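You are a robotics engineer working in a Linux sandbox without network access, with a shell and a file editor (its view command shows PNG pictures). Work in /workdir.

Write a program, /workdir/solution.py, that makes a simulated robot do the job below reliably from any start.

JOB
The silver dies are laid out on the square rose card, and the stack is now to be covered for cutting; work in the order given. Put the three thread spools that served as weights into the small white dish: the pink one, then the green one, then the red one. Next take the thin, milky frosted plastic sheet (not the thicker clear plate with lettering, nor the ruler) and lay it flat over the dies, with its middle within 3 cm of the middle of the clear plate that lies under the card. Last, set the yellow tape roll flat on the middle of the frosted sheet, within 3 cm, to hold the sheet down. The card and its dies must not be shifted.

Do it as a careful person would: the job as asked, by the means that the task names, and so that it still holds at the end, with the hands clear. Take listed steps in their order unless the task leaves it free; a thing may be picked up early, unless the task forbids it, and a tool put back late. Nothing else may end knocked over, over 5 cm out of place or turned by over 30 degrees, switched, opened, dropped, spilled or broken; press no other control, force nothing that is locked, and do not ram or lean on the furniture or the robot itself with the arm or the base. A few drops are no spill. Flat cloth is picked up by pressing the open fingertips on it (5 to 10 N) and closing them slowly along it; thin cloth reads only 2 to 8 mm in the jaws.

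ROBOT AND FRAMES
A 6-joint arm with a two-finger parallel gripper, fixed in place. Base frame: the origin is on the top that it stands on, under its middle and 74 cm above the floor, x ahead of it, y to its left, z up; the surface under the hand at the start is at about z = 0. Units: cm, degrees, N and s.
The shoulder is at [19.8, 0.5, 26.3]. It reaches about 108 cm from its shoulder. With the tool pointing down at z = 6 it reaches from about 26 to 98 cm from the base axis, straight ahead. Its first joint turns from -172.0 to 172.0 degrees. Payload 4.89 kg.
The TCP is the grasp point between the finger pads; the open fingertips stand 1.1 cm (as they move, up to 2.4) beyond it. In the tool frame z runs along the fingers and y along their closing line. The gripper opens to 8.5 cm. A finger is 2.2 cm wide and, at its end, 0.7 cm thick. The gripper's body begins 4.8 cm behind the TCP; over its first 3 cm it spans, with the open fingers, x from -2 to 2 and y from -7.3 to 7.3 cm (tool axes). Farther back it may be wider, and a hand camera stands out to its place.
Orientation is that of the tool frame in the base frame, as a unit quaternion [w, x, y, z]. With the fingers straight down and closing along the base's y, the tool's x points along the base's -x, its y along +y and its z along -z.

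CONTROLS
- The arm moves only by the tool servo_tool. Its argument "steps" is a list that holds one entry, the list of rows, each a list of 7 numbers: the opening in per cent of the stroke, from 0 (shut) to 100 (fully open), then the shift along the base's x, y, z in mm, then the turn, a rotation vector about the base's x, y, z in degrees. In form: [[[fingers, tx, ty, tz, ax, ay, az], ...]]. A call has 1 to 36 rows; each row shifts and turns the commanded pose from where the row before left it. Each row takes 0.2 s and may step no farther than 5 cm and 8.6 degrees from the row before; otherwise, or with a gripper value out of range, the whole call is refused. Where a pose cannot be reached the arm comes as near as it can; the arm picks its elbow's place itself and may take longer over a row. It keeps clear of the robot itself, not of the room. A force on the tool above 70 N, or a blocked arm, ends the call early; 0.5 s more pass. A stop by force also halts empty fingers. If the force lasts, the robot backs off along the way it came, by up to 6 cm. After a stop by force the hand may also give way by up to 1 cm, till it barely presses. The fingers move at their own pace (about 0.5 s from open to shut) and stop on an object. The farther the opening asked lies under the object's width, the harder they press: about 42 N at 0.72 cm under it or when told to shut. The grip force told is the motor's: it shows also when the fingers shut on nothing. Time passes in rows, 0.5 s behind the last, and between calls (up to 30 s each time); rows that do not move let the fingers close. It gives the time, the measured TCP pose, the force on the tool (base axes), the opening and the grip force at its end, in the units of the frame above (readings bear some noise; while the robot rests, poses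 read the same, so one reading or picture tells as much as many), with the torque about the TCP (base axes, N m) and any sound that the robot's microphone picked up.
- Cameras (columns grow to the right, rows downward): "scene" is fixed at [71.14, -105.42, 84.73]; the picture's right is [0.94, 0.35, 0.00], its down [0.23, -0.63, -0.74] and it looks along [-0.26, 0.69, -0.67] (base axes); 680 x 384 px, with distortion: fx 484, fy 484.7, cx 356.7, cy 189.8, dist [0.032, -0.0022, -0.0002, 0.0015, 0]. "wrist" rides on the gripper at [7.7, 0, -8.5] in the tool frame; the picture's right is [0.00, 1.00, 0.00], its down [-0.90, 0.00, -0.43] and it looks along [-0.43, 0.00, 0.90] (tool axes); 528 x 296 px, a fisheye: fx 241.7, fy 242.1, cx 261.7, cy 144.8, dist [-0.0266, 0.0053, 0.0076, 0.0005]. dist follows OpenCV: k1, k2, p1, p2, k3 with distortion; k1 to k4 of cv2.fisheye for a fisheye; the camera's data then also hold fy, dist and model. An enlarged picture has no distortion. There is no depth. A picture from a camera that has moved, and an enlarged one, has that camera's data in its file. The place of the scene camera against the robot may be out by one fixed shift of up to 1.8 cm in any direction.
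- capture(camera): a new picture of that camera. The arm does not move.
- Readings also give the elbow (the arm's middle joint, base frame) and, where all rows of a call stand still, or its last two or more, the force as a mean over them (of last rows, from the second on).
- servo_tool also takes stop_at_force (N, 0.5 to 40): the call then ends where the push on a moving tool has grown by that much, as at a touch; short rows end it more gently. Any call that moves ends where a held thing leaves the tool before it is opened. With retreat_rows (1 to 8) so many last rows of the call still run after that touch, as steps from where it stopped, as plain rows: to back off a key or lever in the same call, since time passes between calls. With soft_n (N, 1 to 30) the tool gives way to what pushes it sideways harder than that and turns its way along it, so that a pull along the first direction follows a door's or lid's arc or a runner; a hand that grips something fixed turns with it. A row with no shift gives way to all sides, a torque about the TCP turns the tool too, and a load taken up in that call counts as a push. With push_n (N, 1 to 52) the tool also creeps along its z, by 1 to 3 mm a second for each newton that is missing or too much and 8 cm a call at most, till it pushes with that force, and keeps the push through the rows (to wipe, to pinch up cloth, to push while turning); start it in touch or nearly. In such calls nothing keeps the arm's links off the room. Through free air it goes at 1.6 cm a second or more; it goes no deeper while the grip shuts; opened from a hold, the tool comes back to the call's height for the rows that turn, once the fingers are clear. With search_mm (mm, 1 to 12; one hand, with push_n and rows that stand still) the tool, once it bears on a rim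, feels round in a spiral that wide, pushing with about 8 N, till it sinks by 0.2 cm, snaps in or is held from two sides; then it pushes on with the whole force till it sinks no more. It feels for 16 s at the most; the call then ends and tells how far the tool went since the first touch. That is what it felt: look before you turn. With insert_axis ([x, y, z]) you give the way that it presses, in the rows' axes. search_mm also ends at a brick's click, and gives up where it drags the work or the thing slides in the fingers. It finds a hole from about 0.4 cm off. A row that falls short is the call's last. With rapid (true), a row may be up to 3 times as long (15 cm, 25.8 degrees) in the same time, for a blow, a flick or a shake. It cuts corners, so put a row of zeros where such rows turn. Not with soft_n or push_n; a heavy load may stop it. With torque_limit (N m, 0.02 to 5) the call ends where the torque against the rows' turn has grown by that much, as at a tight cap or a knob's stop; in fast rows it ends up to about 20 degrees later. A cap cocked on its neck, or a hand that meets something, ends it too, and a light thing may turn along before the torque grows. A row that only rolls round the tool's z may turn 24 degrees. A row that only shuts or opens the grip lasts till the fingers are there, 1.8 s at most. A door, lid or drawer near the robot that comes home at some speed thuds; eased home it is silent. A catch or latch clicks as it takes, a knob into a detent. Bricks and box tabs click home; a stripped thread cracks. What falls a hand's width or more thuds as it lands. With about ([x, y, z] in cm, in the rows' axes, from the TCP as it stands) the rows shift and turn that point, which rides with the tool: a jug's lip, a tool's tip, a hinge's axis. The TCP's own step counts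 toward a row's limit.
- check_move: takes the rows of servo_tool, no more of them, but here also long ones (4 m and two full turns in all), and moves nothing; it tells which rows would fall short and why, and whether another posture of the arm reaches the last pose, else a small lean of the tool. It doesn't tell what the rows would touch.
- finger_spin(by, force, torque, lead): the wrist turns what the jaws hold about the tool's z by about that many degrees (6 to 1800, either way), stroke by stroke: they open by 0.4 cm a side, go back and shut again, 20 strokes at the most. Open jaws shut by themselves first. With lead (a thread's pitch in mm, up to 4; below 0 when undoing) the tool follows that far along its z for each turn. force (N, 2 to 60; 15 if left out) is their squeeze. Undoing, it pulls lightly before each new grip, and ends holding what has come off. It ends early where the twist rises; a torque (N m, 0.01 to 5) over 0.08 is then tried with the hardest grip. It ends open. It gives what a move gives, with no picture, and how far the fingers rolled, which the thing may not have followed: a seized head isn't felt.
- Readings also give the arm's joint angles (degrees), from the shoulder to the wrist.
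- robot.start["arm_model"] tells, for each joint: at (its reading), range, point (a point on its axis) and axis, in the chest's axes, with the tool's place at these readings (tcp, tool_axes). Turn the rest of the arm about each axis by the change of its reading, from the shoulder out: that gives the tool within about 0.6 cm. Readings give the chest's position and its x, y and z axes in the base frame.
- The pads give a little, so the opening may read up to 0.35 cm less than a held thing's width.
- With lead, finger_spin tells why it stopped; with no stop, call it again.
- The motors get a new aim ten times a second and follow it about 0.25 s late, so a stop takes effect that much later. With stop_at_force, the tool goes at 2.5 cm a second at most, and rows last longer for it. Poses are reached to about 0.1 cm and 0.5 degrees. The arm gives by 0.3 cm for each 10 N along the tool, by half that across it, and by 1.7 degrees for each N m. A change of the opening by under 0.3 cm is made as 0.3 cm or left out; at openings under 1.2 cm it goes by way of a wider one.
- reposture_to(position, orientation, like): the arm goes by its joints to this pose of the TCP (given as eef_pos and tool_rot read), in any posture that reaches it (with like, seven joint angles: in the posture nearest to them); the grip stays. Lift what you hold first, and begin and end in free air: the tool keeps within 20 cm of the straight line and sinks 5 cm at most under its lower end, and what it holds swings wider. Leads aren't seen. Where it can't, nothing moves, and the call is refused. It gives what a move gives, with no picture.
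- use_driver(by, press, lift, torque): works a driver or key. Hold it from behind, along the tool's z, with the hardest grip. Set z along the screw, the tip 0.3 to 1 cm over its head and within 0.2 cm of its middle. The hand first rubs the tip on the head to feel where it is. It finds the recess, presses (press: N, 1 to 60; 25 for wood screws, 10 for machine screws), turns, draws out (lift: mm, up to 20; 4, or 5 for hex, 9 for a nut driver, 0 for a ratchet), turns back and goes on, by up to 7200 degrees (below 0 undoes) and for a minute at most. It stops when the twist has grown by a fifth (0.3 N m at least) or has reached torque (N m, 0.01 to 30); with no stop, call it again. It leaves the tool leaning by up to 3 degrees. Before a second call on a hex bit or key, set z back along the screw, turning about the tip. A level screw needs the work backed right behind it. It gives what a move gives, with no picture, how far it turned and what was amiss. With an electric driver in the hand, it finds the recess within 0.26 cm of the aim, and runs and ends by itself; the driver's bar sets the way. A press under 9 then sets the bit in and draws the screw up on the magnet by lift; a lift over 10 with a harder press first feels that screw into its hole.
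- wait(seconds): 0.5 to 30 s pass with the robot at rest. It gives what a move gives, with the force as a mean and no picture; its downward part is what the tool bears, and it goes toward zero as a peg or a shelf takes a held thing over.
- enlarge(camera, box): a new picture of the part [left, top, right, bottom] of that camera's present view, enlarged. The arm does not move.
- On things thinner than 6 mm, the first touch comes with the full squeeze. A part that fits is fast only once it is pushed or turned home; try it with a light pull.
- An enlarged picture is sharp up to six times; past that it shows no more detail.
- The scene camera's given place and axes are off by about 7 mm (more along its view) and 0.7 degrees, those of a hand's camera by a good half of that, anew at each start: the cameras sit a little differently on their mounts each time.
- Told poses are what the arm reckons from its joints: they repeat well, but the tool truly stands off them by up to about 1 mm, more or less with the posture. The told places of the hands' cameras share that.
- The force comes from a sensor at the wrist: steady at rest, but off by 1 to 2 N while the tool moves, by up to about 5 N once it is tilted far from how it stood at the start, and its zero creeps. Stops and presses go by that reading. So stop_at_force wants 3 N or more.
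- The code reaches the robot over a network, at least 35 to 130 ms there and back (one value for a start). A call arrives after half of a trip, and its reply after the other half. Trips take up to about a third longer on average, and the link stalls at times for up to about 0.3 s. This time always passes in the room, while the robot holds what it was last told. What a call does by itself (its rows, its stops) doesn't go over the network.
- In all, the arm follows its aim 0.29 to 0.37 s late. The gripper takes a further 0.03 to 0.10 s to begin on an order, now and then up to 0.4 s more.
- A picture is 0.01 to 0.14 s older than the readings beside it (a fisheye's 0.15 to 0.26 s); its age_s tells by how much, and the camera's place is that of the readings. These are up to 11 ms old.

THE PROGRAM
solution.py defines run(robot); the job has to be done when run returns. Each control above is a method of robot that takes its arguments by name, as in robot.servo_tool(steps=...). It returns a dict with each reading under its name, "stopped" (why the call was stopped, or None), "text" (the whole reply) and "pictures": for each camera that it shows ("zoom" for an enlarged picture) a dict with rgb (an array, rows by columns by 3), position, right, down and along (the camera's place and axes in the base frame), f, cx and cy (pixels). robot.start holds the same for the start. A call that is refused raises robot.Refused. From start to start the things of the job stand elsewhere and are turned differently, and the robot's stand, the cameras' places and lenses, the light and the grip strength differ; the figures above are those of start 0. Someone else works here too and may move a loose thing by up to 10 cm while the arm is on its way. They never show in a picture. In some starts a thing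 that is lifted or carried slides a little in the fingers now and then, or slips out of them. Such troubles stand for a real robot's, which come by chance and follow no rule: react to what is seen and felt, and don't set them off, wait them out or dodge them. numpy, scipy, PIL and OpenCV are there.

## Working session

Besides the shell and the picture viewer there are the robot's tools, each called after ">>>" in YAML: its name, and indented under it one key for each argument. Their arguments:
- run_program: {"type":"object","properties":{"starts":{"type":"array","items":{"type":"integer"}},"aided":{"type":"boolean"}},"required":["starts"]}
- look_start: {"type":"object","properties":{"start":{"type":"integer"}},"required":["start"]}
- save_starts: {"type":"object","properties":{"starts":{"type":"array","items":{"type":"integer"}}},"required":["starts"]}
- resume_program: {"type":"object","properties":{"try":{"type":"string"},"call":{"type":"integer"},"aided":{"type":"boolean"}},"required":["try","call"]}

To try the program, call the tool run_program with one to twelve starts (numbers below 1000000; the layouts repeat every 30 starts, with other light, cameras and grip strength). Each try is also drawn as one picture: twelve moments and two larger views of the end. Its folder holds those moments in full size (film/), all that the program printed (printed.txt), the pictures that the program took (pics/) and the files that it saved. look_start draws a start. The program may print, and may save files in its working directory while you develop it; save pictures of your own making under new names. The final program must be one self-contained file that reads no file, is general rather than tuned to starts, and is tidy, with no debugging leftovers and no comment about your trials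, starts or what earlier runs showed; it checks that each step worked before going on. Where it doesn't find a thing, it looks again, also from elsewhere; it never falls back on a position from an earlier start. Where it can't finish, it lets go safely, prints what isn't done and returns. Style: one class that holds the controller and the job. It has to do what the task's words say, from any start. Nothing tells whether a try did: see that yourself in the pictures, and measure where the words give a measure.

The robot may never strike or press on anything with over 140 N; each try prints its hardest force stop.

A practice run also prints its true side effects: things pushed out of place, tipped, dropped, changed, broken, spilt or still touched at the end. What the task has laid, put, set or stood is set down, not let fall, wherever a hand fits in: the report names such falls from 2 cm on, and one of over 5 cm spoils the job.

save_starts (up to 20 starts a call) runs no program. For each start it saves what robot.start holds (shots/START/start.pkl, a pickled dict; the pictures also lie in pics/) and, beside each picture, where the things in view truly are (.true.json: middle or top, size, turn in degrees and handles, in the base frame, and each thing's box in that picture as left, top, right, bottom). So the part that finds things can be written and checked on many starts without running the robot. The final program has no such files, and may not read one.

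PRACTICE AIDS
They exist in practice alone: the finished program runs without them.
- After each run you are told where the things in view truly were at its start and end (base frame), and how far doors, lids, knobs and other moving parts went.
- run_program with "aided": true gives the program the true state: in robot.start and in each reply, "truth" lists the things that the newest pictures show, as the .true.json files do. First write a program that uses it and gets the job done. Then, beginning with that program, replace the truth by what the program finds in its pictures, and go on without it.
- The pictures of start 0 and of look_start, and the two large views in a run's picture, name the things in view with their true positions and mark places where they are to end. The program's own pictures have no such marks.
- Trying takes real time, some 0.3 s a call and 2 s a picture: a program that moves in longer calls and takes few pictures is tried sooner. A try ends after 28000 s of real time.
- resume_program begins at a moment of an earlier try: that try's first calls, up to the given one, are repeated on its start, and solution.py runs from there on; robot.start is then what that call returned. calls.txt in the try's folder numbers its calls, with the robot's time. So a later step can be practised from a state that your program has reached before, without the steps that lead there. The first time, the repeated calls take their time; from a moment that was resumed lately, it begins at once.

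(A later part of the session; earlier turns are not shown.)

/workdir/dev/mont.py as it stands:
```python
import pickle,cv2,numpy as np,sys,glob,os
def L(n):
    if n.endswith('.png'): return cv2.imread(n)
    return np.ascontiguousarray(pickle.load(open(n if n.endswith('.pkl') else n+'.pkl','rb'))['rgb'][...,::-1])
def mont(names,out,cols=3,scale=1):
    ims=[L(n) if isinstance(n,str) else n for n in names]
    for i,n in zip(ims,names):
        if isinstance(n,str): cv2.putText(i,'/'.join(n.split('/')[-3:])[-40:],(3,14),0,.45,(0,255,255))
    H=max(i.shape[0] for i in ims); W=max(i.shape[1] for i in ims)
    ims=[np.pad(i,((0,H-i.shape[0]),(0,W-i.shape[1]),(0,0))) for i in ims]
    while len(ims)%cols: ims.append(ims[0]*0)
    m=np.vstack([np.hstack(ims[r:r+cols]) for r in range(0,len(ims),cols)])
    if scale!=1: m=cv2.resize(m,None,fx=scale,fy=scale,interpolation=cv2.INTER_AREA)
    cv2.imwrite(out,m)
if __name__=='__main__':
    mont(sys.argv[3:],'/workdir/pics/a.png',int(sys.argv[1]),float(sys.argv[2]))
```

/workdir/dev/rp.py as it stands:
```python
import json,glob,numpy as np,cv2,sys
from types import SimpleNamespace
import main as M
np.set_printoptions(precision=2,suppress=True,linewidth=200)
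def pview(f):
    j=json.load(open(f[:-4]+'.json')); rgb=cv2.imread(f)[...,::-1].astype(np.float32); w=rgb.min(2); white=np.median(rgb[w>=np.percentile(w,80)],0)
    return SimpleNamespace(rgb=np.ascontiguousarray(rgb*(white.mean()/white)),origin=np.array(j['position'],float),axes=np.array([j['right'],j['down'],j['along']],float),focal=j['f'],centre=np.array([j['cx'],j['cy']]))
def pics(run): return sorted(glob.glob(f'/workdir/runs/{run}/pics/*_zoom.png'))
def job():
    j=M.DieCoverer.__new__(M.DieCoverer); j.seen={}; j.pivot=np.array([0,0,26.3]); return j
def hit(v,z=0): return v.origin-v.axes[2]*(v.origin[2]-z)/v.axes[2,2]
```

>>> run_program:
  starts: [5014,5045,5076,5107,5138,5169,5200,5231,5262,5293,5324,5355]
  aided: false

```text
start 5014: the program ran to its end; ended at 208 s after 126 calls; force stops 0; side effects: none; picture: runs/033_start5014/film.png
truly, at the start (base frame, cm): thread spool middle [67.7, -48.3, 2.8], turned 0.0 degrees; small white dish middle [75.9, -3.9, 1.8], turned -111.0 degrees; thread spool middle [74.1, -50.7, 2.8], turned 0.0 degrees; thread spool middle [71.3, -41.0, 2.8], turned 0.0 degrees; frosted plastic shim middle [27.6, -61.0, 0.0], turned 38.0 degrees; stack of plate, topper and dies top [69.9, -48.2, 0.7], turned -1.0 degrees; washi tape roll middle [97.0, -40.2, 0.8], turned -1.0 degrees; clear grid ruler middle [32.6, -36.5, 0.1], turned 113.0 degrees; blue ball stylus middle [55.8, -20.6, 0.5], turned 3.0 degrees; double rose die middle [65.7, -42.2, 0.6], turned -2.0 degrees
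truly, at the end (base frame, cm): thread spool middle [74.4, -4.6, 2.9], turned 65.0 degrees; small white dish middle [75.9, -3.9, 1.8], turned -111.0 degrees; thread spool middle [76.2, -2.3, 2.9], turned 59.0 degrees; thread spool middle [77.3, -4.9, 2.9], turned -2.0 degrees; frosted plastic shim middle [70.0, -48.2, 0.7], turned -3.0 degrees; stack of plate, topper and dies top [69.9, -48.2, 0.7], turned -1.0 degrees; washi tape roll middle [70.1, -48.2, 1.5], turned 0.0 degrees; double rose die middle [65.7, -42.2, 0.6], turned -2.0 degrees; low-tack tape piece middle [64.1, -40.5, 0.6], turned 0.0 degrees; rose spray die middle [67.9, -48.0, 0.6], turned -2.0 degrees; pink rose topper card middle [69.9, -46.1, 0.6], turned -2.0 degrees; pink silicone mat middle [68.7, -44.2, 0.1], turned 0.0 degrees; brown non-stick liner middle [66.6, -47.6, 0.0], turned 0.0 degrees; single rose die middle [71.5, -40.9, 0.6], turned -2.0 degrees; scored cutting plate middle [69.9, -48.2, 0.4], turned -1.0 degrees; rosebud die middle [74.8, -45.8, 0.6], turned -2.0 degrees
Done.

start 5045: the program ran to its end; ended at 208 s after 122 calls; force stops 0; side effects: none; picture: runs/033_start5045/film.png
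truly, at the start (base frame, cm): thread spool middle [62.7, -48.3, 2.8], turned 0.0 degrees; small white dish middle [64.0, -5.5, 1.8], turned 114.0 degrees; thread spool middle [69.1, -50.7, 2.8], turned 0.0 degrees; thread spool middle [66.3, -41.0, 2.8], turned 0.0 degrees; frosted plastic shim middle [22.6, -61.0, 0.0], turned 38.0 degrees; stack of plate, topper and dies top [64.9, -48.2, 0.7], turned -1.0 degrees; washi tape roll middle [93.5, -41.4, 0.8], turned 31.0 degrees; clear grid ruler middle [27.6, -36.5, 0.1], turned 113.0 degrees; smooth top plate middle [-5.5, -58.5, 0.2], turned 89.0 degrees; cutter power button middle [-19.4, -42.3, 11.9], slid to -0.0 (shut 0.0, open 0.2); cutter pause button middle [-19.4, -38.8, 11.9], slid to -0.0 (shut 0.0, open 0.2); cutter reverse button middle [-19.4, -35.2, 11.9], slid to -0.0 (shut 0.0, open 0.2); die cutting machine middle [-18.0, -36.5, 6.1], turned 0.0 degrees
truly, at the end (base frame, cm): thread spool middle [62.3, -5.9, 2.9], turned 64.0 degrees; small white dish middle [64.0, -5.5, 1.8], turned 114.0 degrees; thread spool middle [64.5, -3.9, 2.9], turned 54.0 degrees; thread spool middle [65.2, -6.6, 2.9], turned -8.0 degrees; frosted plastic shim middle [65.3, -48.0, 0.7], turned 1.0 degrees; stack of plate, topper and dies top [64.9, -48.2, 0.7], turned -1.0 degrees; washi tape roll middle [65.5, -48.0, 1.5], turned 31.0 degrees; double rose die middle [60.7, -42.2, 0.6], turned -2.0 degrees; low-tack tape piece middle [59.1, -40.5, 0.6], turned 0.0 degrees; rose spray die middle [62.9, -48.0, 0.6], turned -2.0 degrees; pink rose topper card middle [64.9, -46.1, 0.6], turned -2.0 degrees; pink silicone mat middle [63.7, -44.2, 0.1], turned 0.0 degrees; single rose die middle [66.4, -41.0,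 0.6], turned -2.0 degrees; brown non-stick liner middle [61.6, -47.6, 0.0], turned 0.0 degrees; scored cutting plate middle [64.9, -48.2, 0.4], turned -1.0 degrees; rosebud die middle [69.8, -45.8, 0.6], turned -2.0 degrees
truly, parts that move: cutter power button slides from 0 (shut) to 2 (open) mm: -0 at the start, -0 to -0 on the way, -0 at the end; cutter pause button slides from 0 (shut) to 2 (open) mm: -0 at the start, -0 to -0 on the way, -0 at the end; cutter reverse button slides from 0 (shut) to 2 (open) mm: -0 at the start, -0 to -0 on the way, -0 at the end
Done.

start 5076: the program ran to its end; ended at 194 s after 120 calls; force stops 0; side effects: none; picture: runs/033_start5076/film.png
truly, at the start (base frame, cm): thread spool middle [62.7, -48.3, 2.8], turned 0.0 degrees; small white dish middle [75.2, -17.4, 1.8], turned 87.0 degrees; thread spool middle [69.1, -50.7, 2.8], turned 0.0 degrees; thread spool middle [66.3, -41.0, 2.8], turned 0.0 degrees; frosted plastic shim middle [22.6, -61.0, 0.0], turned 38.0 degrees; stack of plate, topper and dies top [64.9, -48.2, 0.7], turned -1.0 degrees; washi tape roll middle [93.0, -34.7, 0.8], turned 11.0 degrees; blue ball stylus middle [50.8, -20.6, 0.5], turned 3.0 degrees; low-tack tape piece middle [59.1, -40.5, 0.6], turned 0.0 degrees; double rose die middle [60.7, -42.2, 0.6], turned -2.0 degrees; single rose die middle [66.4, -41.0, 0.6], turned -2.0 degrees
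truly, at the end (base frame, cm): thread spool middle [73.6, -18.0, 2.9], turned 57.0 degrees; small white dish middle [75.2, -17.4, 1.8], turned 87.0 degrees; thread spool middle [75.5, -15.7, 2.9], turned 58.0 degrees; thread spool middle [76.5, -18.4, 2.9], turned -8.0 degrees; frosted plastic shim middle [65.9, -48.8, 0.7], turned -5.0 degrees; stack of plate, topper and dies top [64.9, -48.2, 0.7], turned -1.0 degrees; washi tape roll middle [66.1, -48.7, 1.5], turned 11.0 degrees; double rose die middle [60.7, -42.2, 0.6], turned -2.0 degrees; low-tack tape piece middle [59.1, -40.5, 0.6], turned 0.0 degrees; rose spray die middle [62.9, -48.0, 0.6], turned -2.0 degrees; pink rose topper card middle [64.9, -46.1, 0.6], turned -2.0 degrees; pink silicone mat middle [63.7, -44.2, 0.1], turned 0.0 degrees; single rose die middle [66.4, -41.0, 0.6], turned -2.0 degrees; brown non-stick liner middle [61.6, -47.6, 0.0], turned 0.0 degrees; scored cutting plate middle [64.9, -48.2, 0.4], turned -1.0 degrees; rosebud die middle [69.8, -45.8, 0.6], turned -2.0 degrees
Done.

start 5107: the program ran to its end; ended at 205 s after 118 calls; force stops 0; side effects: none; picture: runs/033_start5107/film.png
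truly, at the start (base frame, cm): thread spool middle [62.7, -48.3, 2.8], turned 0.0 degrees; small white dish middle [69.7, -13.8, 1.8], turned 105.0 degrees; thread spool middle [69.1, -50.7, 2.8], turned 0.0 degrees; thread spool middle [66.3, -41.0, 2.8], turned 0.0 degrees; frosted plastic shim middle [22.6, -61.0, 0.0], turned 38.0 degrees; stack of plate, topper and dies top [64.9, -48.2, 0.7], turned -1.0 degrees; washi tape roll middle [94.4, -45.0, 0.8], turned 79.0 degrees; clear grid ruler middle [27.6, -36.5, 0.1], turned 113.0 degrees; blue ball stylus middle [50.8, -20.6, 0.5], turned 3.0 degrees; low-tack tape piece middle [59.1, -40.5, 0.6], turned 0.0 degrees; double rose die middle [60.7, -42.2, 0.6], turned -2.0 degrees
truly, at the end (base frame, cm): thread spool middle [68.0, -14.1, 2.9], turned 57.0 degrees; small white dish middle [69.7, -13.8, 1.8], turned 105.0 degrees; thread spool middle [70.2, -12.1, 2.9], turned 53.0 degrees; thread spool middle [70.8, -15.0, 2.9], turned -11.0 degrees; frosted plastic shim middle [65.7, -48.7, 0.7], turned -5.0 degrees; stack of plate, topper and dies top [64.9, -48.2, 0.7], turned -1.0 degrees; washi tape roll middle [65.7, -49.0, 1.5], turned 80.0 degrees; double rose die middle [60.7, -42.2, 0.6], turned -2.0 degrees; low-tack tape piece middle [59.1, -40.5, 0.6], turned 0.0 degrees; rose spray die middle [62.9, -48.0, 0.6], turned -2.0 degrees; pink rose topper card middle [64.9, -46.1, 0.6], turned -2.0 degrees; pink silicone mat middle [63.7, -44.2, 0.1], turned 0.0 degrees; brown non-stick liner middle [61.6, -47.6, 0.0], turned 0.0 degrees; single rose die middle [66.5, -40.9, 0.6], turned -2.0 degrees; scored cutting plate middle [64.9, -48.2, 0.4], turned -1.0 degrees; rosebud die middle [69.8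, -45.8, 0.6], turned -2.0 degrees
Done.

start 5138: the program ran to its end; ended at 194 s after 118 calls; force stops 0; side effects: none; picture: runs/033_start5138/film.png
truly, at the start (base frame, cm): thread spool middle [57.7, -48.3, 2.8], turned 0.0 degrees; small white dish middle [67.7, -16.1, 1.8], turned 147.0 degrees; thread spool middle [64.1, -50.7, 2.8], turned 0.0 degrees; thread spool middle [61.3, -41.0, 2.8], turned 0.0 degrees; frosted plastic shim middle [17.6, -61.0, 0.0], turned 38.0 degrees; stack of plate, topper and dies top [59.9, -48.2, 0.7], turned -1.0 degrees; washi tape roll middle [85.3, -52.1, 0.8], turned -38.0 degrees; clear grid ruler middle [22.6, -36.5, 0.1], turned 113.0 degrees; low-tack tape piece middle [54.1, -40.5, 0.6], turned 0.0 degrees; double rose die middle [55.7, -42.2, 0.6], turned -2.0 degrees; blue ball stylus middle [45.8, -20.6, 0.5], turned 3.0 degrees; brown non-stick liner middle [56.6, -47.6, 0.0], turned 0.0 degrees; rose spray die middle [57.9, -48.0, 0.6], turned -2.0 degrees; pink silicone mat middle [58.7, -44.2, 0.1], turned 0.0 degrees; pink rose topper card middle [59.9, -46.1, 0.6], turned -2.0 degrees; scored cutting plate middle [59.9, -48.2, 0.4], turned -1.0 degrees
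truly, at the end (base frame, cm): thread spool middle [66.1, -16.3, 2.9], turned 57.0 degrees; small white dish middle [67.7, -16.1, 1.8], turned 147.0 degrees; thread spool middle [68.3, -14.5, 2.9], turned 51.0 degrees; thread spool middle [68.9, -17.2, 2.9], turned -9.0 degrees; frosted plastic shim middle [59.3, -47.7, 0.7], turned -3.0 degrees; stack of plate, topper and dies top [59.9, -48.2, 0.7], turned -1.0 degrees; washi tape roll middle [59.4, -47.5, 1.5], turned -38.0 degrees; low-tack tape piece middle [54.1, -40.5, 0.6], turned 0.0 degrees; double rose die middle [55.7, -42.2, 0.6], turned -2.0 degrees; rose spray die middle [57.9, -48.1, 0.6], turned -2.0 degrees; pink silicone mat middle [58.7, -44.2, 0.1], turned 0.0 degrees; pink rose topper card middle [59.9, -46.1, 0.6], turned -2.0 degrees; single rose die middle [61.4, -41.0, 0.6], turned -2.0 degrees; brown non-stick liner middle [56.6, -47.6, 0.0], turned 0.0 degrees; scored cutting plate middle [59.9, -48.2, 0.4], turned -1.0 degrees; rosebud die middle [64.8, -45.8, 0.6], turned -2.0 degrees
Done.

start 5169: the program ran to its end; ended at 203 s after 119 calls; force stops 0; side effects: none; picture: runs/033_start5169/film.png
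truly, at the start (base frame, cm): thread spool middle [62.7, -48.3, 2.8], turned 0.0 degrees; small white dish middle [77.2, 3.8, 1.8], turned 131.0 degrees; thread spool middle [69.1, -50.7, 2.8], turned 0.0 degrees; thread spool middle [66.3, -41.0, 2.8], turned 0.0 degrees; frosted plastic shim middle [22.6, -61.0, 0.0], turned 38.0 degrees; stack of plate, topper and dies top [64.9, -48.2, 0.7], turned -1.0 degrees; washi tape roll middle [93.1, -37.7, 0.8], turned -61.0 degrees; clear grid ruler middle [27.6, -36.5, 0.1], turned 113.0 degrees; blue ball stylus middle [50.8, -20.6, 0.5], turned 3.0 degrees; double rose die middle [60.7, -42.2, 0.6], turned -2.0 degrees; brown non-stick liner middle [61.6, -47.6, 0.0], turned 0.0 degrees; rose spray die middle [62.9, -48.0, 0.6], turned -2.0 degrees; pink silicone mat middle [63.7, -44.2, 0.1], turned 0.0 degrees; pink rose topper card middle [64.9, -46.1, 0.6], turned -2.0 degrees; scored cutting plate middle [64.9, -48.2, 0.4], turned -1.0 degrees; single rose die middle [66.4, -41.0, 0.6], turned -2.0 degrees
truly, at the end (base frame, cm): thread spool middle [75.7, 3.0, 2.9], turned 78.0 degrees; small white dish middle [77.2, 3.8, 1.8], turned 131.0 degrees; thread spool middle [77.3, 5.5, 2.9], turned 73.0 degrees; thread spool middle [78.6, 2.9, 2.9], turned 4.0 degrees; frosted plastic shim middle [66.1, -48.5, 0.7], turned -4.0 degrees; stack of plate, topper and dies top [64.9, -48.2, 0.7], turned -1.0 degrees; washi tape roll middle [66.1, -48.5, 1.5], turned -60.0 degrees; double rose die middle [60.7, -42.2, 0.6], turned -2.0 degrees; low-tack tape piece middle [59.1, -40.5, 0.6], turned 0.0 degrees; rose spray die middle [62.9, -48.0, 0.6], turned -2.0 degrees; pink rose topper card middle [64.9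, -46.1, 0.6], turned -2.0 degrees; pink silicone mat middle [63.7, -44.2, 0.1], turned 0.0 degrees; single rose die middle [66.5, -40.9, 0.6], turned -2.0 degrees; brown non-stick liner middle [61.6, -47.6, 0.0], turned 0.0 degrees; scored cutting plate middle [64.9, -48.2, 0.4], turned -1.0 degrees; rosebud die middle [69.8, -45.8, 0.6], turned -2.0 degrees
Done.

start 5200: the program ran to its end; ended at 201 s after 121 calls; force stops 0; side effects: none; picture: runs/033_start5200/film.png
truly, at the start (base frame, cm): thread spool middle [62.7, -48.3, 2.8], turned 0.0 degrees; small white dish middle [84.6, -8.9, 1.8], turned 67.0 degrees; thread spool middle [69.1, -50.7, 2.8], turned 0.0 degrees; thread spool middle [66.3, -41.0, 2.8], turned 0.0 degrees; frosted plastic shim middle [22.6, -61.0, 0.0], turned 38.0 degrees; stack of plate, topper and dies top [64.9, -48.2, 0.7], turned -1.0 degrees; washi tape roll middle [90.9, -51.5, 0.8], turned -39.0 degrees; blue ball stylus middle [50.8, -20.6, 0.5], turned 3.0 degrees
truly, at the end (base frame, cm): thread spool middle [83.0, -9.0, 2.9], turned 67.0 degrees; small white dish middle [84.7, -8.7, 1.8], turned 67.0 degrees; thread spool middle [85.3, -7.1, 2.9], turned 63.0 degrees; thread spool middle [85.8, -10.0, 2.9], turned -17.0 degrees; frosted plastic shim middle [65.5, -48.6, 0.7], turned -1.0 degrees; stack of plate, topper and dies top [64.9, -48.2, 0.7], turned -1.0 degrees; washi tape roll middle [65.5, -48.7, 1.5], turned -40.0 degrees; double rose die middle [60.7, -42.2, 0.6], turned -2.0 degrees; low-tack tape piece middle [59.1, -40.5, 0.6], turned 0.0 degrees; rose spray die middle [62.9, -48.0, 0.6], turned -2.0 degrees; pink rose topper card middle [64.9, -46.1, 0.6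], turned -2.0 degrees; pink silicone mat middle [63.7, -44.2, 0.1], turned 0.0 degrees; brown non-stick liner middle [61.6, -47.6, 0.0], turned 0.0 degrees; single rose die middle [66.4, -40.9, 0.6], turned -2.0 degrees; scored cutting plate middle [64.9, -48.2, 0.4], turned -1.0 degrees; rosebud die middle [69.8, -45.8, 0.6], turned -2.0 degrees
Done.

start 5231: the program ran to its end; ended at 211 s after 119 calls; force stops 0; side effects: none; picture: runs/033_start5231/film.png
truly, at the start (base frame, cm): thread spool middle [57.7, -48.3, 2.8], turned 0.0 degrees; small white dish middle [76.8, -9.5, 1.8], turned -31.0 degrees; thread spool middle [64.1, -50.7, 2.8], turned 0.0 degrees; thread spool middle [61.3, -41.0, 2.8], turned 0.0 degrees; frosted plastic shim middle [17.6, -61.0, 0.0], turned 38.0 degrees; stack of plate, topper and dies top [59.9, -48.2, 0.7], turned -1.0 degrees; washi tape roll middle [90.3, -43.7, 0.8], turned 152.0 degrees; blue ball stylus middle [45.8, -20.6, 0.5], turned 3.0 degrees; low-tack tape piece middle [54.1, -40.5, 0.6], turned 0.0 degrees
truly, at the end (base frame, cm): thread spool middle [75.2, -10.2, 2.9], turned 63.0 degrees; small white dish middle [76.8, -9.5, 1.8], turned -31.0 degrees; thread spool middle [77.3, -7.8, 2.9], turned 47.0 degrees; thread spool middle [78.3, -10.4, 2.9], turned 13.0 degrees; frosted plastic shim middle [59.5, -47.7, 0.7], turned -3.0 degrees; stack of plate, topper and dies top [59.9, -48.2, 0.7], turned -1.0 degrees; washi tape roll middle [59.8, -47.6, 1.5], turned 152.0 degrees; low-tack tape piece middle [54.1, -40.5, 0.6], turned 0.0 degrees; double rose die middle [55.7, -42.2, 0.6], turned -2.0 degrees; rose spray die middle [57.8, -48.0, 0.6], turned -2.0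 degrees; pink silicone mat middle [58.7, -44.2, 0.1], turned 0.0 degrees; pink rose topper card middle [59.9, -46.1, 0.6], turned -2.0 degrees; single rose die middle [61.5, -40.9, 0.6], turned -2.0 degrees; brown non-stick liner middle [56.6, -47.6, 0.0], turned 0.0 degrees; scored cutting plate middle [59.9, -48.2, 0.4], turned -1.0 degrees; rosebud die middle [64.8, -45.8, 0.6], turned -2.0 degrees
Done.

start 5262: the program ran to its end; ended at 193 s after 117 calls; force stops 0; side effects: none; picture: runs/033_start5262/film.png
truly, at the start (base frame, cm): thread spool middle [62.7, -48.3, 2.8], turned 0.0 degrees; small white dish middle [88.2, -14.1, 1.8], turned -4.0 degrees; thread spool middle [69.1, -50.7, 2.8], turned 0.0 degrees; thread spool middle [66.3, -41.0, 2.8], turned 0.0 degrees; frosted plastic shim middle [22.6, -61.0, 0.0], turned 38.0 degrees; stack of plate, topper and dies top [64.9, -48.2, 0.7], turned -1.0 degrees; washi tape roll middle [94.5, -34.4, 0.8], turned -178.0 degrees; blue ball stylus middle [50.8, -20.6, 0.5], turned 3.0 degrees; clear grid ruler middle [27.6, -36.5, 0.1], turned 113.0 degrees; double rose die middle [60.7, -42.2, 0.6], turned -2.0 degrees; single rose die middle [66.4, -41.0, 0.6], turned -2.0 degrees; pink silicone mat middle [63.7, -44.2, 0.1], turned 0.0 degrees
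truly, at the end (base frame, cm): thread spool middle [86.7, -14.7, 2.9], turned 61.0 degrees; small white dish middle [88.2, -14.1, 1.8], turned -4.0 degrees; thread spool middle [88.5, -12.4, 2.9], turned 60.0 degrees; thread spool middle [89.7, -15.1, 2.9], turned -13.0 degrees; frosted plastic shim middle [65.3, -48.1, 0.7], turned 0.0 degrees; stack of plate, topper and dies top [64.9, -48.2, 0.7], turned -1.0 degrees; washi tape roll middle [65.5, -48.1, 1.5], turned -178.0 degrees; double rose die middle [60.7, -42.2, 0.6], turned -2.0 degrees; low-tack tape piece middle [59.1, -40.5, 0.6], turned 0.0 degrees; rose spray die middle [62.9, -48.0, 0.6], turned -2.0 degrees; pink rose topper card middle [64.9, -46.1, 0.6], turned -2.0 degrees; pink silicone mat middle [63.7, -44.2, 0.1], turned 0.0 degrees; single rose die middle [66.4, -41.0, 0.6], turned -2.0 degrees; brown non-stick liner middle [61.6, -47.6, 0.0], turned 0.0 degrees; scored cutting plate middle [64.9, -48.2, 0.4], turned -1.0 degrees; rosebud die middle [69.8, -45.8, 0.6], turned -2.0 degrees
Done.

start 5293: the program ran to its end; ended at 197 s after 114 calls; force stops 0; side effects: none; picture: runs/033_start5293/film.png
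truly, at the start (base frame, cm): thread spool middle [62.7, -48.3, 2.8], turned 0.0 degrees; small white dish middle [69.1, -4.3, 1.8], turned -125.0 degrees; thread spool middle [69.1, -50.7, 2.8], turned 0.0 degrees; thread spool middle [66.3, -41.0, 2.8], turned 0.0 degrees; frosted plastic shim middle [22.6, -61.0, 0.0], turned 38.0 degrees; stack of plate, topper and dies top [64.9, -48.2, 0.7], turned -1.0 degrees; washi tape roll middle [88.4, -37.7, 0.8], turned 91.0 degrees; clear grid ruler middle [27.6, -36.5, 0.1], turned 113.0 degrees; blue ball stylus middle [50.8, -20.6, 0.5], turned 3.0 degrees; low-tack tape piece middle [59.1, -40.5, 0.6], turned 0.0 degrees; double rose die middle [60.7, -42.2, 0.6], turned -2.0 degrees; brown non-stick liner middle [61.6, -47.6, 0.0], turned 0.0 degrees; pink silicone mat middle [63.7, -44.2, 0.1], turned 0.0 degrees; rose spray die middle [62.9, -48.0, 0.6], turned -2.0 degrees; single rose die middle [66.4, -41.0, 0.6], turned -2.0 degrees; pink rose topper card middle [64.9, -46.1, 0.6], turned -2.0 degrees
truly, at the end (base frame, cm): thread spool middle [67.6, -4.7, 2.9], turned 68.0 degrees; small white dish middle [69.1, -4.3, 1.8], turned -125.0 degrees; thread spool middle [69.5, -2.6, 2.9], turned 65.0 degrees; thread spool middle [70.3, -5.6, 2.9], turned -22.0 degrees; frosted plastic shim middle [66.3, -48.7, 0.7], turned -4.0 degrees; stack of plate, topper and dies top [64.9, -48.2, 0.7], turned -1.0 degrees; washi tape roll middle [68.0, -48.0, 1.5], turned 92.0 degrees; double rose die middle [60.7, -42.2, 0.6], turned -2.0 degrees; low-tack tape piece middle [59.1, -40.5, 0.6], turned 0.0 degrees; pink rose topper card middle [64.9, -46.1, 0.6], turned -2.0 degrees; rose spray die middle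 [62.9, -48.1, 0.6], turned -2.0 degrees; single rose die middle [66.5, -40.9, 0.6], turned -2.0 degrees; pink silicone mat middle [63.7, -44.2, 0.1], turned 0.0 degrees; scored cutting plate middle [64.9, -48.2, 0.4], turned -1.0 degrees; brown non-stick liner middle [61.6, -47.6, 0.0], turned 0.0 degrees; rosebud die middle [69.8, -45.8, 0.6], turned -2.0 degrees
Done.

start 5324: the program ran to its end; ended at 217 s after 127 calls; force stops 0; side effects: none; picture: runs/033_start5324/film.png
truly, at the start (base frame, cm): thread spool middle [57.7, -48.3, 2.8], turned 0.0 degrees; small white dish middle [72.7, -1.0, 1.8], turned -121.0 degrees; thread spool middle [64.1, -50.7, 2.8], turned 0.0 degrees; thread spool middle [61.3, -41.0, 2.8], turned 0.0 degrees; frosted plastic shim middle [17.6, -61.0, 0.0], turned 38.0 degrees; stack of plate, topper and dies top [59.9, -48.2, 0.7], turned -1.0 degrees; washi tape roll middle [85.3, -35.0, 0.8], turned 144.0 degrees; clear grid ruler middle [22.6, -36.5, 0.1], turned 113.0 degrees
truly, at the end (base frame, cm): thread spool middle [71.1, -1.6, 2.9], turned 73.0 degrees; small white dish middle [72.7, -1.0, 1.8], turned -121.0 degrees; thread spool middle [73.1, 0.7, 2.9], turned 61.0 degrees; thread spool middle [74.0, -2.2, 2.9], turned -5.0 degrees; frosted plastic shim middle [61.0, -49.0, 0.7], turned -6.0 degrees; stack of plate, topper and dies top [59.9, -48.2, 0.7], turned -1.0 degrees; washi tape roll middle [60.9, -49.2, 1.5], turned 144.0 degrees; double rose die middle [55.7, -42.2, 0.6], turned -2.0 degrees; low-tack tape piece middle [54.1, -40.5, 0.6], turned 0.0 degrees; rose spray die middle [57.9, -48.0, 0.6], turned -2.0 degrees; pink rose topper card middle [59.9,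 -46.1, 0.6], turned -2.0 degrees; pink silicone mat middle [58.7, -44.2, 0.1], turned 0.0 degrees; brown non-stick liner middle [56.6, -47.6, 0.0], turned 0.0 degrees; single rose die middle [61.4, -41.0, 0.6], turned -2.0 degrees; scored cutting plate middle [59.9, -48.2, 0.4], turned -1.0 degrees; rosebud die middle [64.8, -45.8, 0.6], turned -2.0 degrees
Done.

start 5355: the program ran to its end; ended at 198 s after 119 calls; force stops 0; side effects: none; picture: runs/033_start5355/film.png
truly, at the start (base frame, cm): thread spool middle [67.7, -48.3, 2.8], turned 0.0 degrees; small white dish middle [92.6, -20.5, 1.8], turned 99.0 degrees; thread spool middle [74.1, -50.7, 2.8], turned 0.0 degrees; thread spool middle [71.3, -41.0, 2.8], turned 0.0 degrees; frosted plastic shim middle [27.6, -61.0, 0.0], turned 38.0 degrees; stack of plate, topper and dies top [69.9, -48.2, 0.7], turned -1.0 degrees; washi tape roll middle [93.3, -41.6, 0.8], turned 156.0 degrees; blue ball stylus middle [55.8, -20.6, 0.5], turned 3.0 degrees; low-tack tape piece middle [64.1, -40.5, 0.6], turned 0.0 degrees
truly, at the end (base frame, cm): thread spool middle [91.0, -20.7, 2.9], turned 55.0 degrees; small white dish middle [92.6, -20.5, 1.8], turned 99.0 degrees; thread spool middle [93.3, -19.1, 2.9], turned 48.0 degrees; thread spool middle [93.7, -21.8, 2.9], turned -24.0 degrees; frosted plastic shim middle [71.2, -48.1, 0.7], turned -4.0 degrees; stack of plate, topper and dies top [69.9, -48.2, 0.7], turned -1.0 degrees; washi tape roll middle [71.4, -48.2, 1.5], turned 156.0 degrees; double rose die middle [65.7, -42.2, 0.6], turned -2.0 degrees; low-tack tape piece middle [64.1, -40.5, 0.6], turned 0.0 degrees; rose spray die middle [67.9, -48.0, 0.6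], turned -2.0 degrees; pink rose topper card middle [69.9, -46.1, 0.6], turned -2.0 degrees; pink silicone mat middle [68.7, -44.2, 0.1], turned 0.0 degrees; single rose die middle [71.4, -41.0, 0.6], turned -2.0 degrees; brown non-stick liner middle [66.6, -47.6, 0.0], turned 0.0 degrees; scored cutting plate middle [69.9, -48.2, 0.4], turned -1.0 degrees; rosebud die middle [74.8, -45.8, 0.6], turned -2.0 degrees
Done.
```

```bash
cd /workdir/runs && for s in 5293 5014 5324 5045 5200 5076; do echo "== $s"; awk '{c=substr($4,1,1); if($4=="enlarge")c="["$1"]"; printf "%s",c}END{print ""}' 033_start$s/calls.txt; done; tail -18 033_start5293/calls.txt | tr '\n' ';'; echo; tail -20 033_start5262/calls.txt | tr '\n' ';'
cd /workdir/dev && python3 - <<'EOF'
from rp import *
from mont import mont
P=pics('033_start5293')[-6:]
for f in P: print(f[-12:], pview(f).origin)
mont(P,'/workdir/pics/a.png',6,0.5)
EOF
```

```text
== 5293
[1]r[3][4]r[6]r[8]s[10]ss[13]ssss[18]ss[21]sssssr[28]r[30]s[32]ss[35]ssss[40]ss[43]sssssr[50]r[52]s[54]ss[57]ssss[62]ss[65]sssssr[72][73]rr[76]srsssssrssssssssr[94][95]r[97]r[99]s[101]s[103]sssssr[110]r[112]r[114]
== 5014
[1]r[3][4]r[6]r[8]s[10]ss[13]ssss[18]ss[21]sssssr[28]r[30]s[32]ss[35]ssss[40]ss[43]sssssr[50]r[52]s[54]ss[57]ssss[62]ss[65]sssssr[72][73]rr[76]srsssssrssssssssr[94][95]r[97]r[99]s[101]ssr[105]r[107]s[109]s[111]sss[115]sssssr[122]r[124]r[126]
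== 5324
[1]r[3][4]r[6]r[8]s[10]ss[13]ssss[18]ss[21]ssssssr[29]r[31]s[33]ss[36]ssss[41]ss[44]sssssr[51]r[53]s[55]ss[58]ssss[63]ss[66]sssssr[73][74]r[76]r[78]r[80]r[82]rr[85]srsssssrssssssssr[103][104]r[106]r[108]s[110]s[112]sss[116]sssssr[123]r[125]r[127]
== 5045
[1]r[3]r[5][6]r[8]r[10]s[12]ss[15]ssss[20]ss[23]sssssr[30]r[32]s[34]ss[37]ssss[42]ss[45]sssssr[52]r[54]s[56]ss[59]sss[63]ss[66]sssssr[73][74]r[76]r[78]r[80]srsssssrssssssssr[98][99]r[101]r[103]s[105]s[107]sss[111]sssssr[118]r[120]r[122]
== 5200
[1]r[3]r[5][6]r[8]r[10]s[12]ss[15]ssss[20]ss[23]sssssr[30]r[32]s[34]ss[37]ssss[42]ss[45]ssssssr[53]r[55]s[57]ss[60]ssss[65]ss[68]sssssr[75][76]rr[79]srsssssrssssssssr[97][98]r[100]r[102]s[104]s[106]sss[110]sssssr[117]r[119]r[121]
== 5076
[1]r[3][4]r[6]r[8]s[10]ss[13]ssss[18]ss[21]sssssr[28]r[30]s[32]ss[35]ssss[40]ss[43]ssssssr[51]r[53]s[55]ss[58]ssss[63]ss[66]sssssr[73][74]r[76]r[78]srsssssrssssssssr[96][97]r[99]r[101]s[103]s[105]sss[109]sssssr[116]r[118]r[120]
97 167.7 s enlarge;98 172.1 s reposture_to;99 172.2 s enlarge;100 174.5 s servo_tool;101 174.5 s enlarge;102 176.9 s servo_tool;103 177.0 s enlarge;104 179.2 s servo_tool;105 180.3 s servo_tool;106 183.8 s servo_tool;107 185.7 s servo_tool;108 187.4 s servo_tool;109 191.3 s reposture_to;110 191.4 s enlarge;111 192.8 s reposture_to;112 192.9 s enlarge;113 196.4 s reposture_to;114 196.5 s enlarge;
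98 162.8 s enlarge;99 164.9 s servo_tool;100 165.0 s enlarge;101 167.5 s servo_tool;102 167.5 s enlarge;103 169.0 s servo_tool;104 170.1 s servo_tool;105 174.1 s servo_tool;106 174.1 s enlarge;107 175.4 s servo_tool;108 178.8 s servo_tool;109 180.3 s servo_tool;110 182.3 s servo_tool;111 183.7 s servo_tool;112 187.6 s reposture_to;113 187.6 s enlarge;114 188.9 s reposture_to;115 188.9 s enlarge;116 192.5 s reposture_to;117 192.6 s enlarge;122_zoom.png [ 93.74 -39.36  29.03]
125_zoom.png [ 94.44 -38.99  15.94]
127_zoom.png [ 94.47 -39.18  12.11]
135_zoom.png [ 54.04 -39.03  35.4 ]
137_zoom.png [ 58.69 -42.84  35.36]
140_zoom.png [ 55.64 -38.59  35.38]
```

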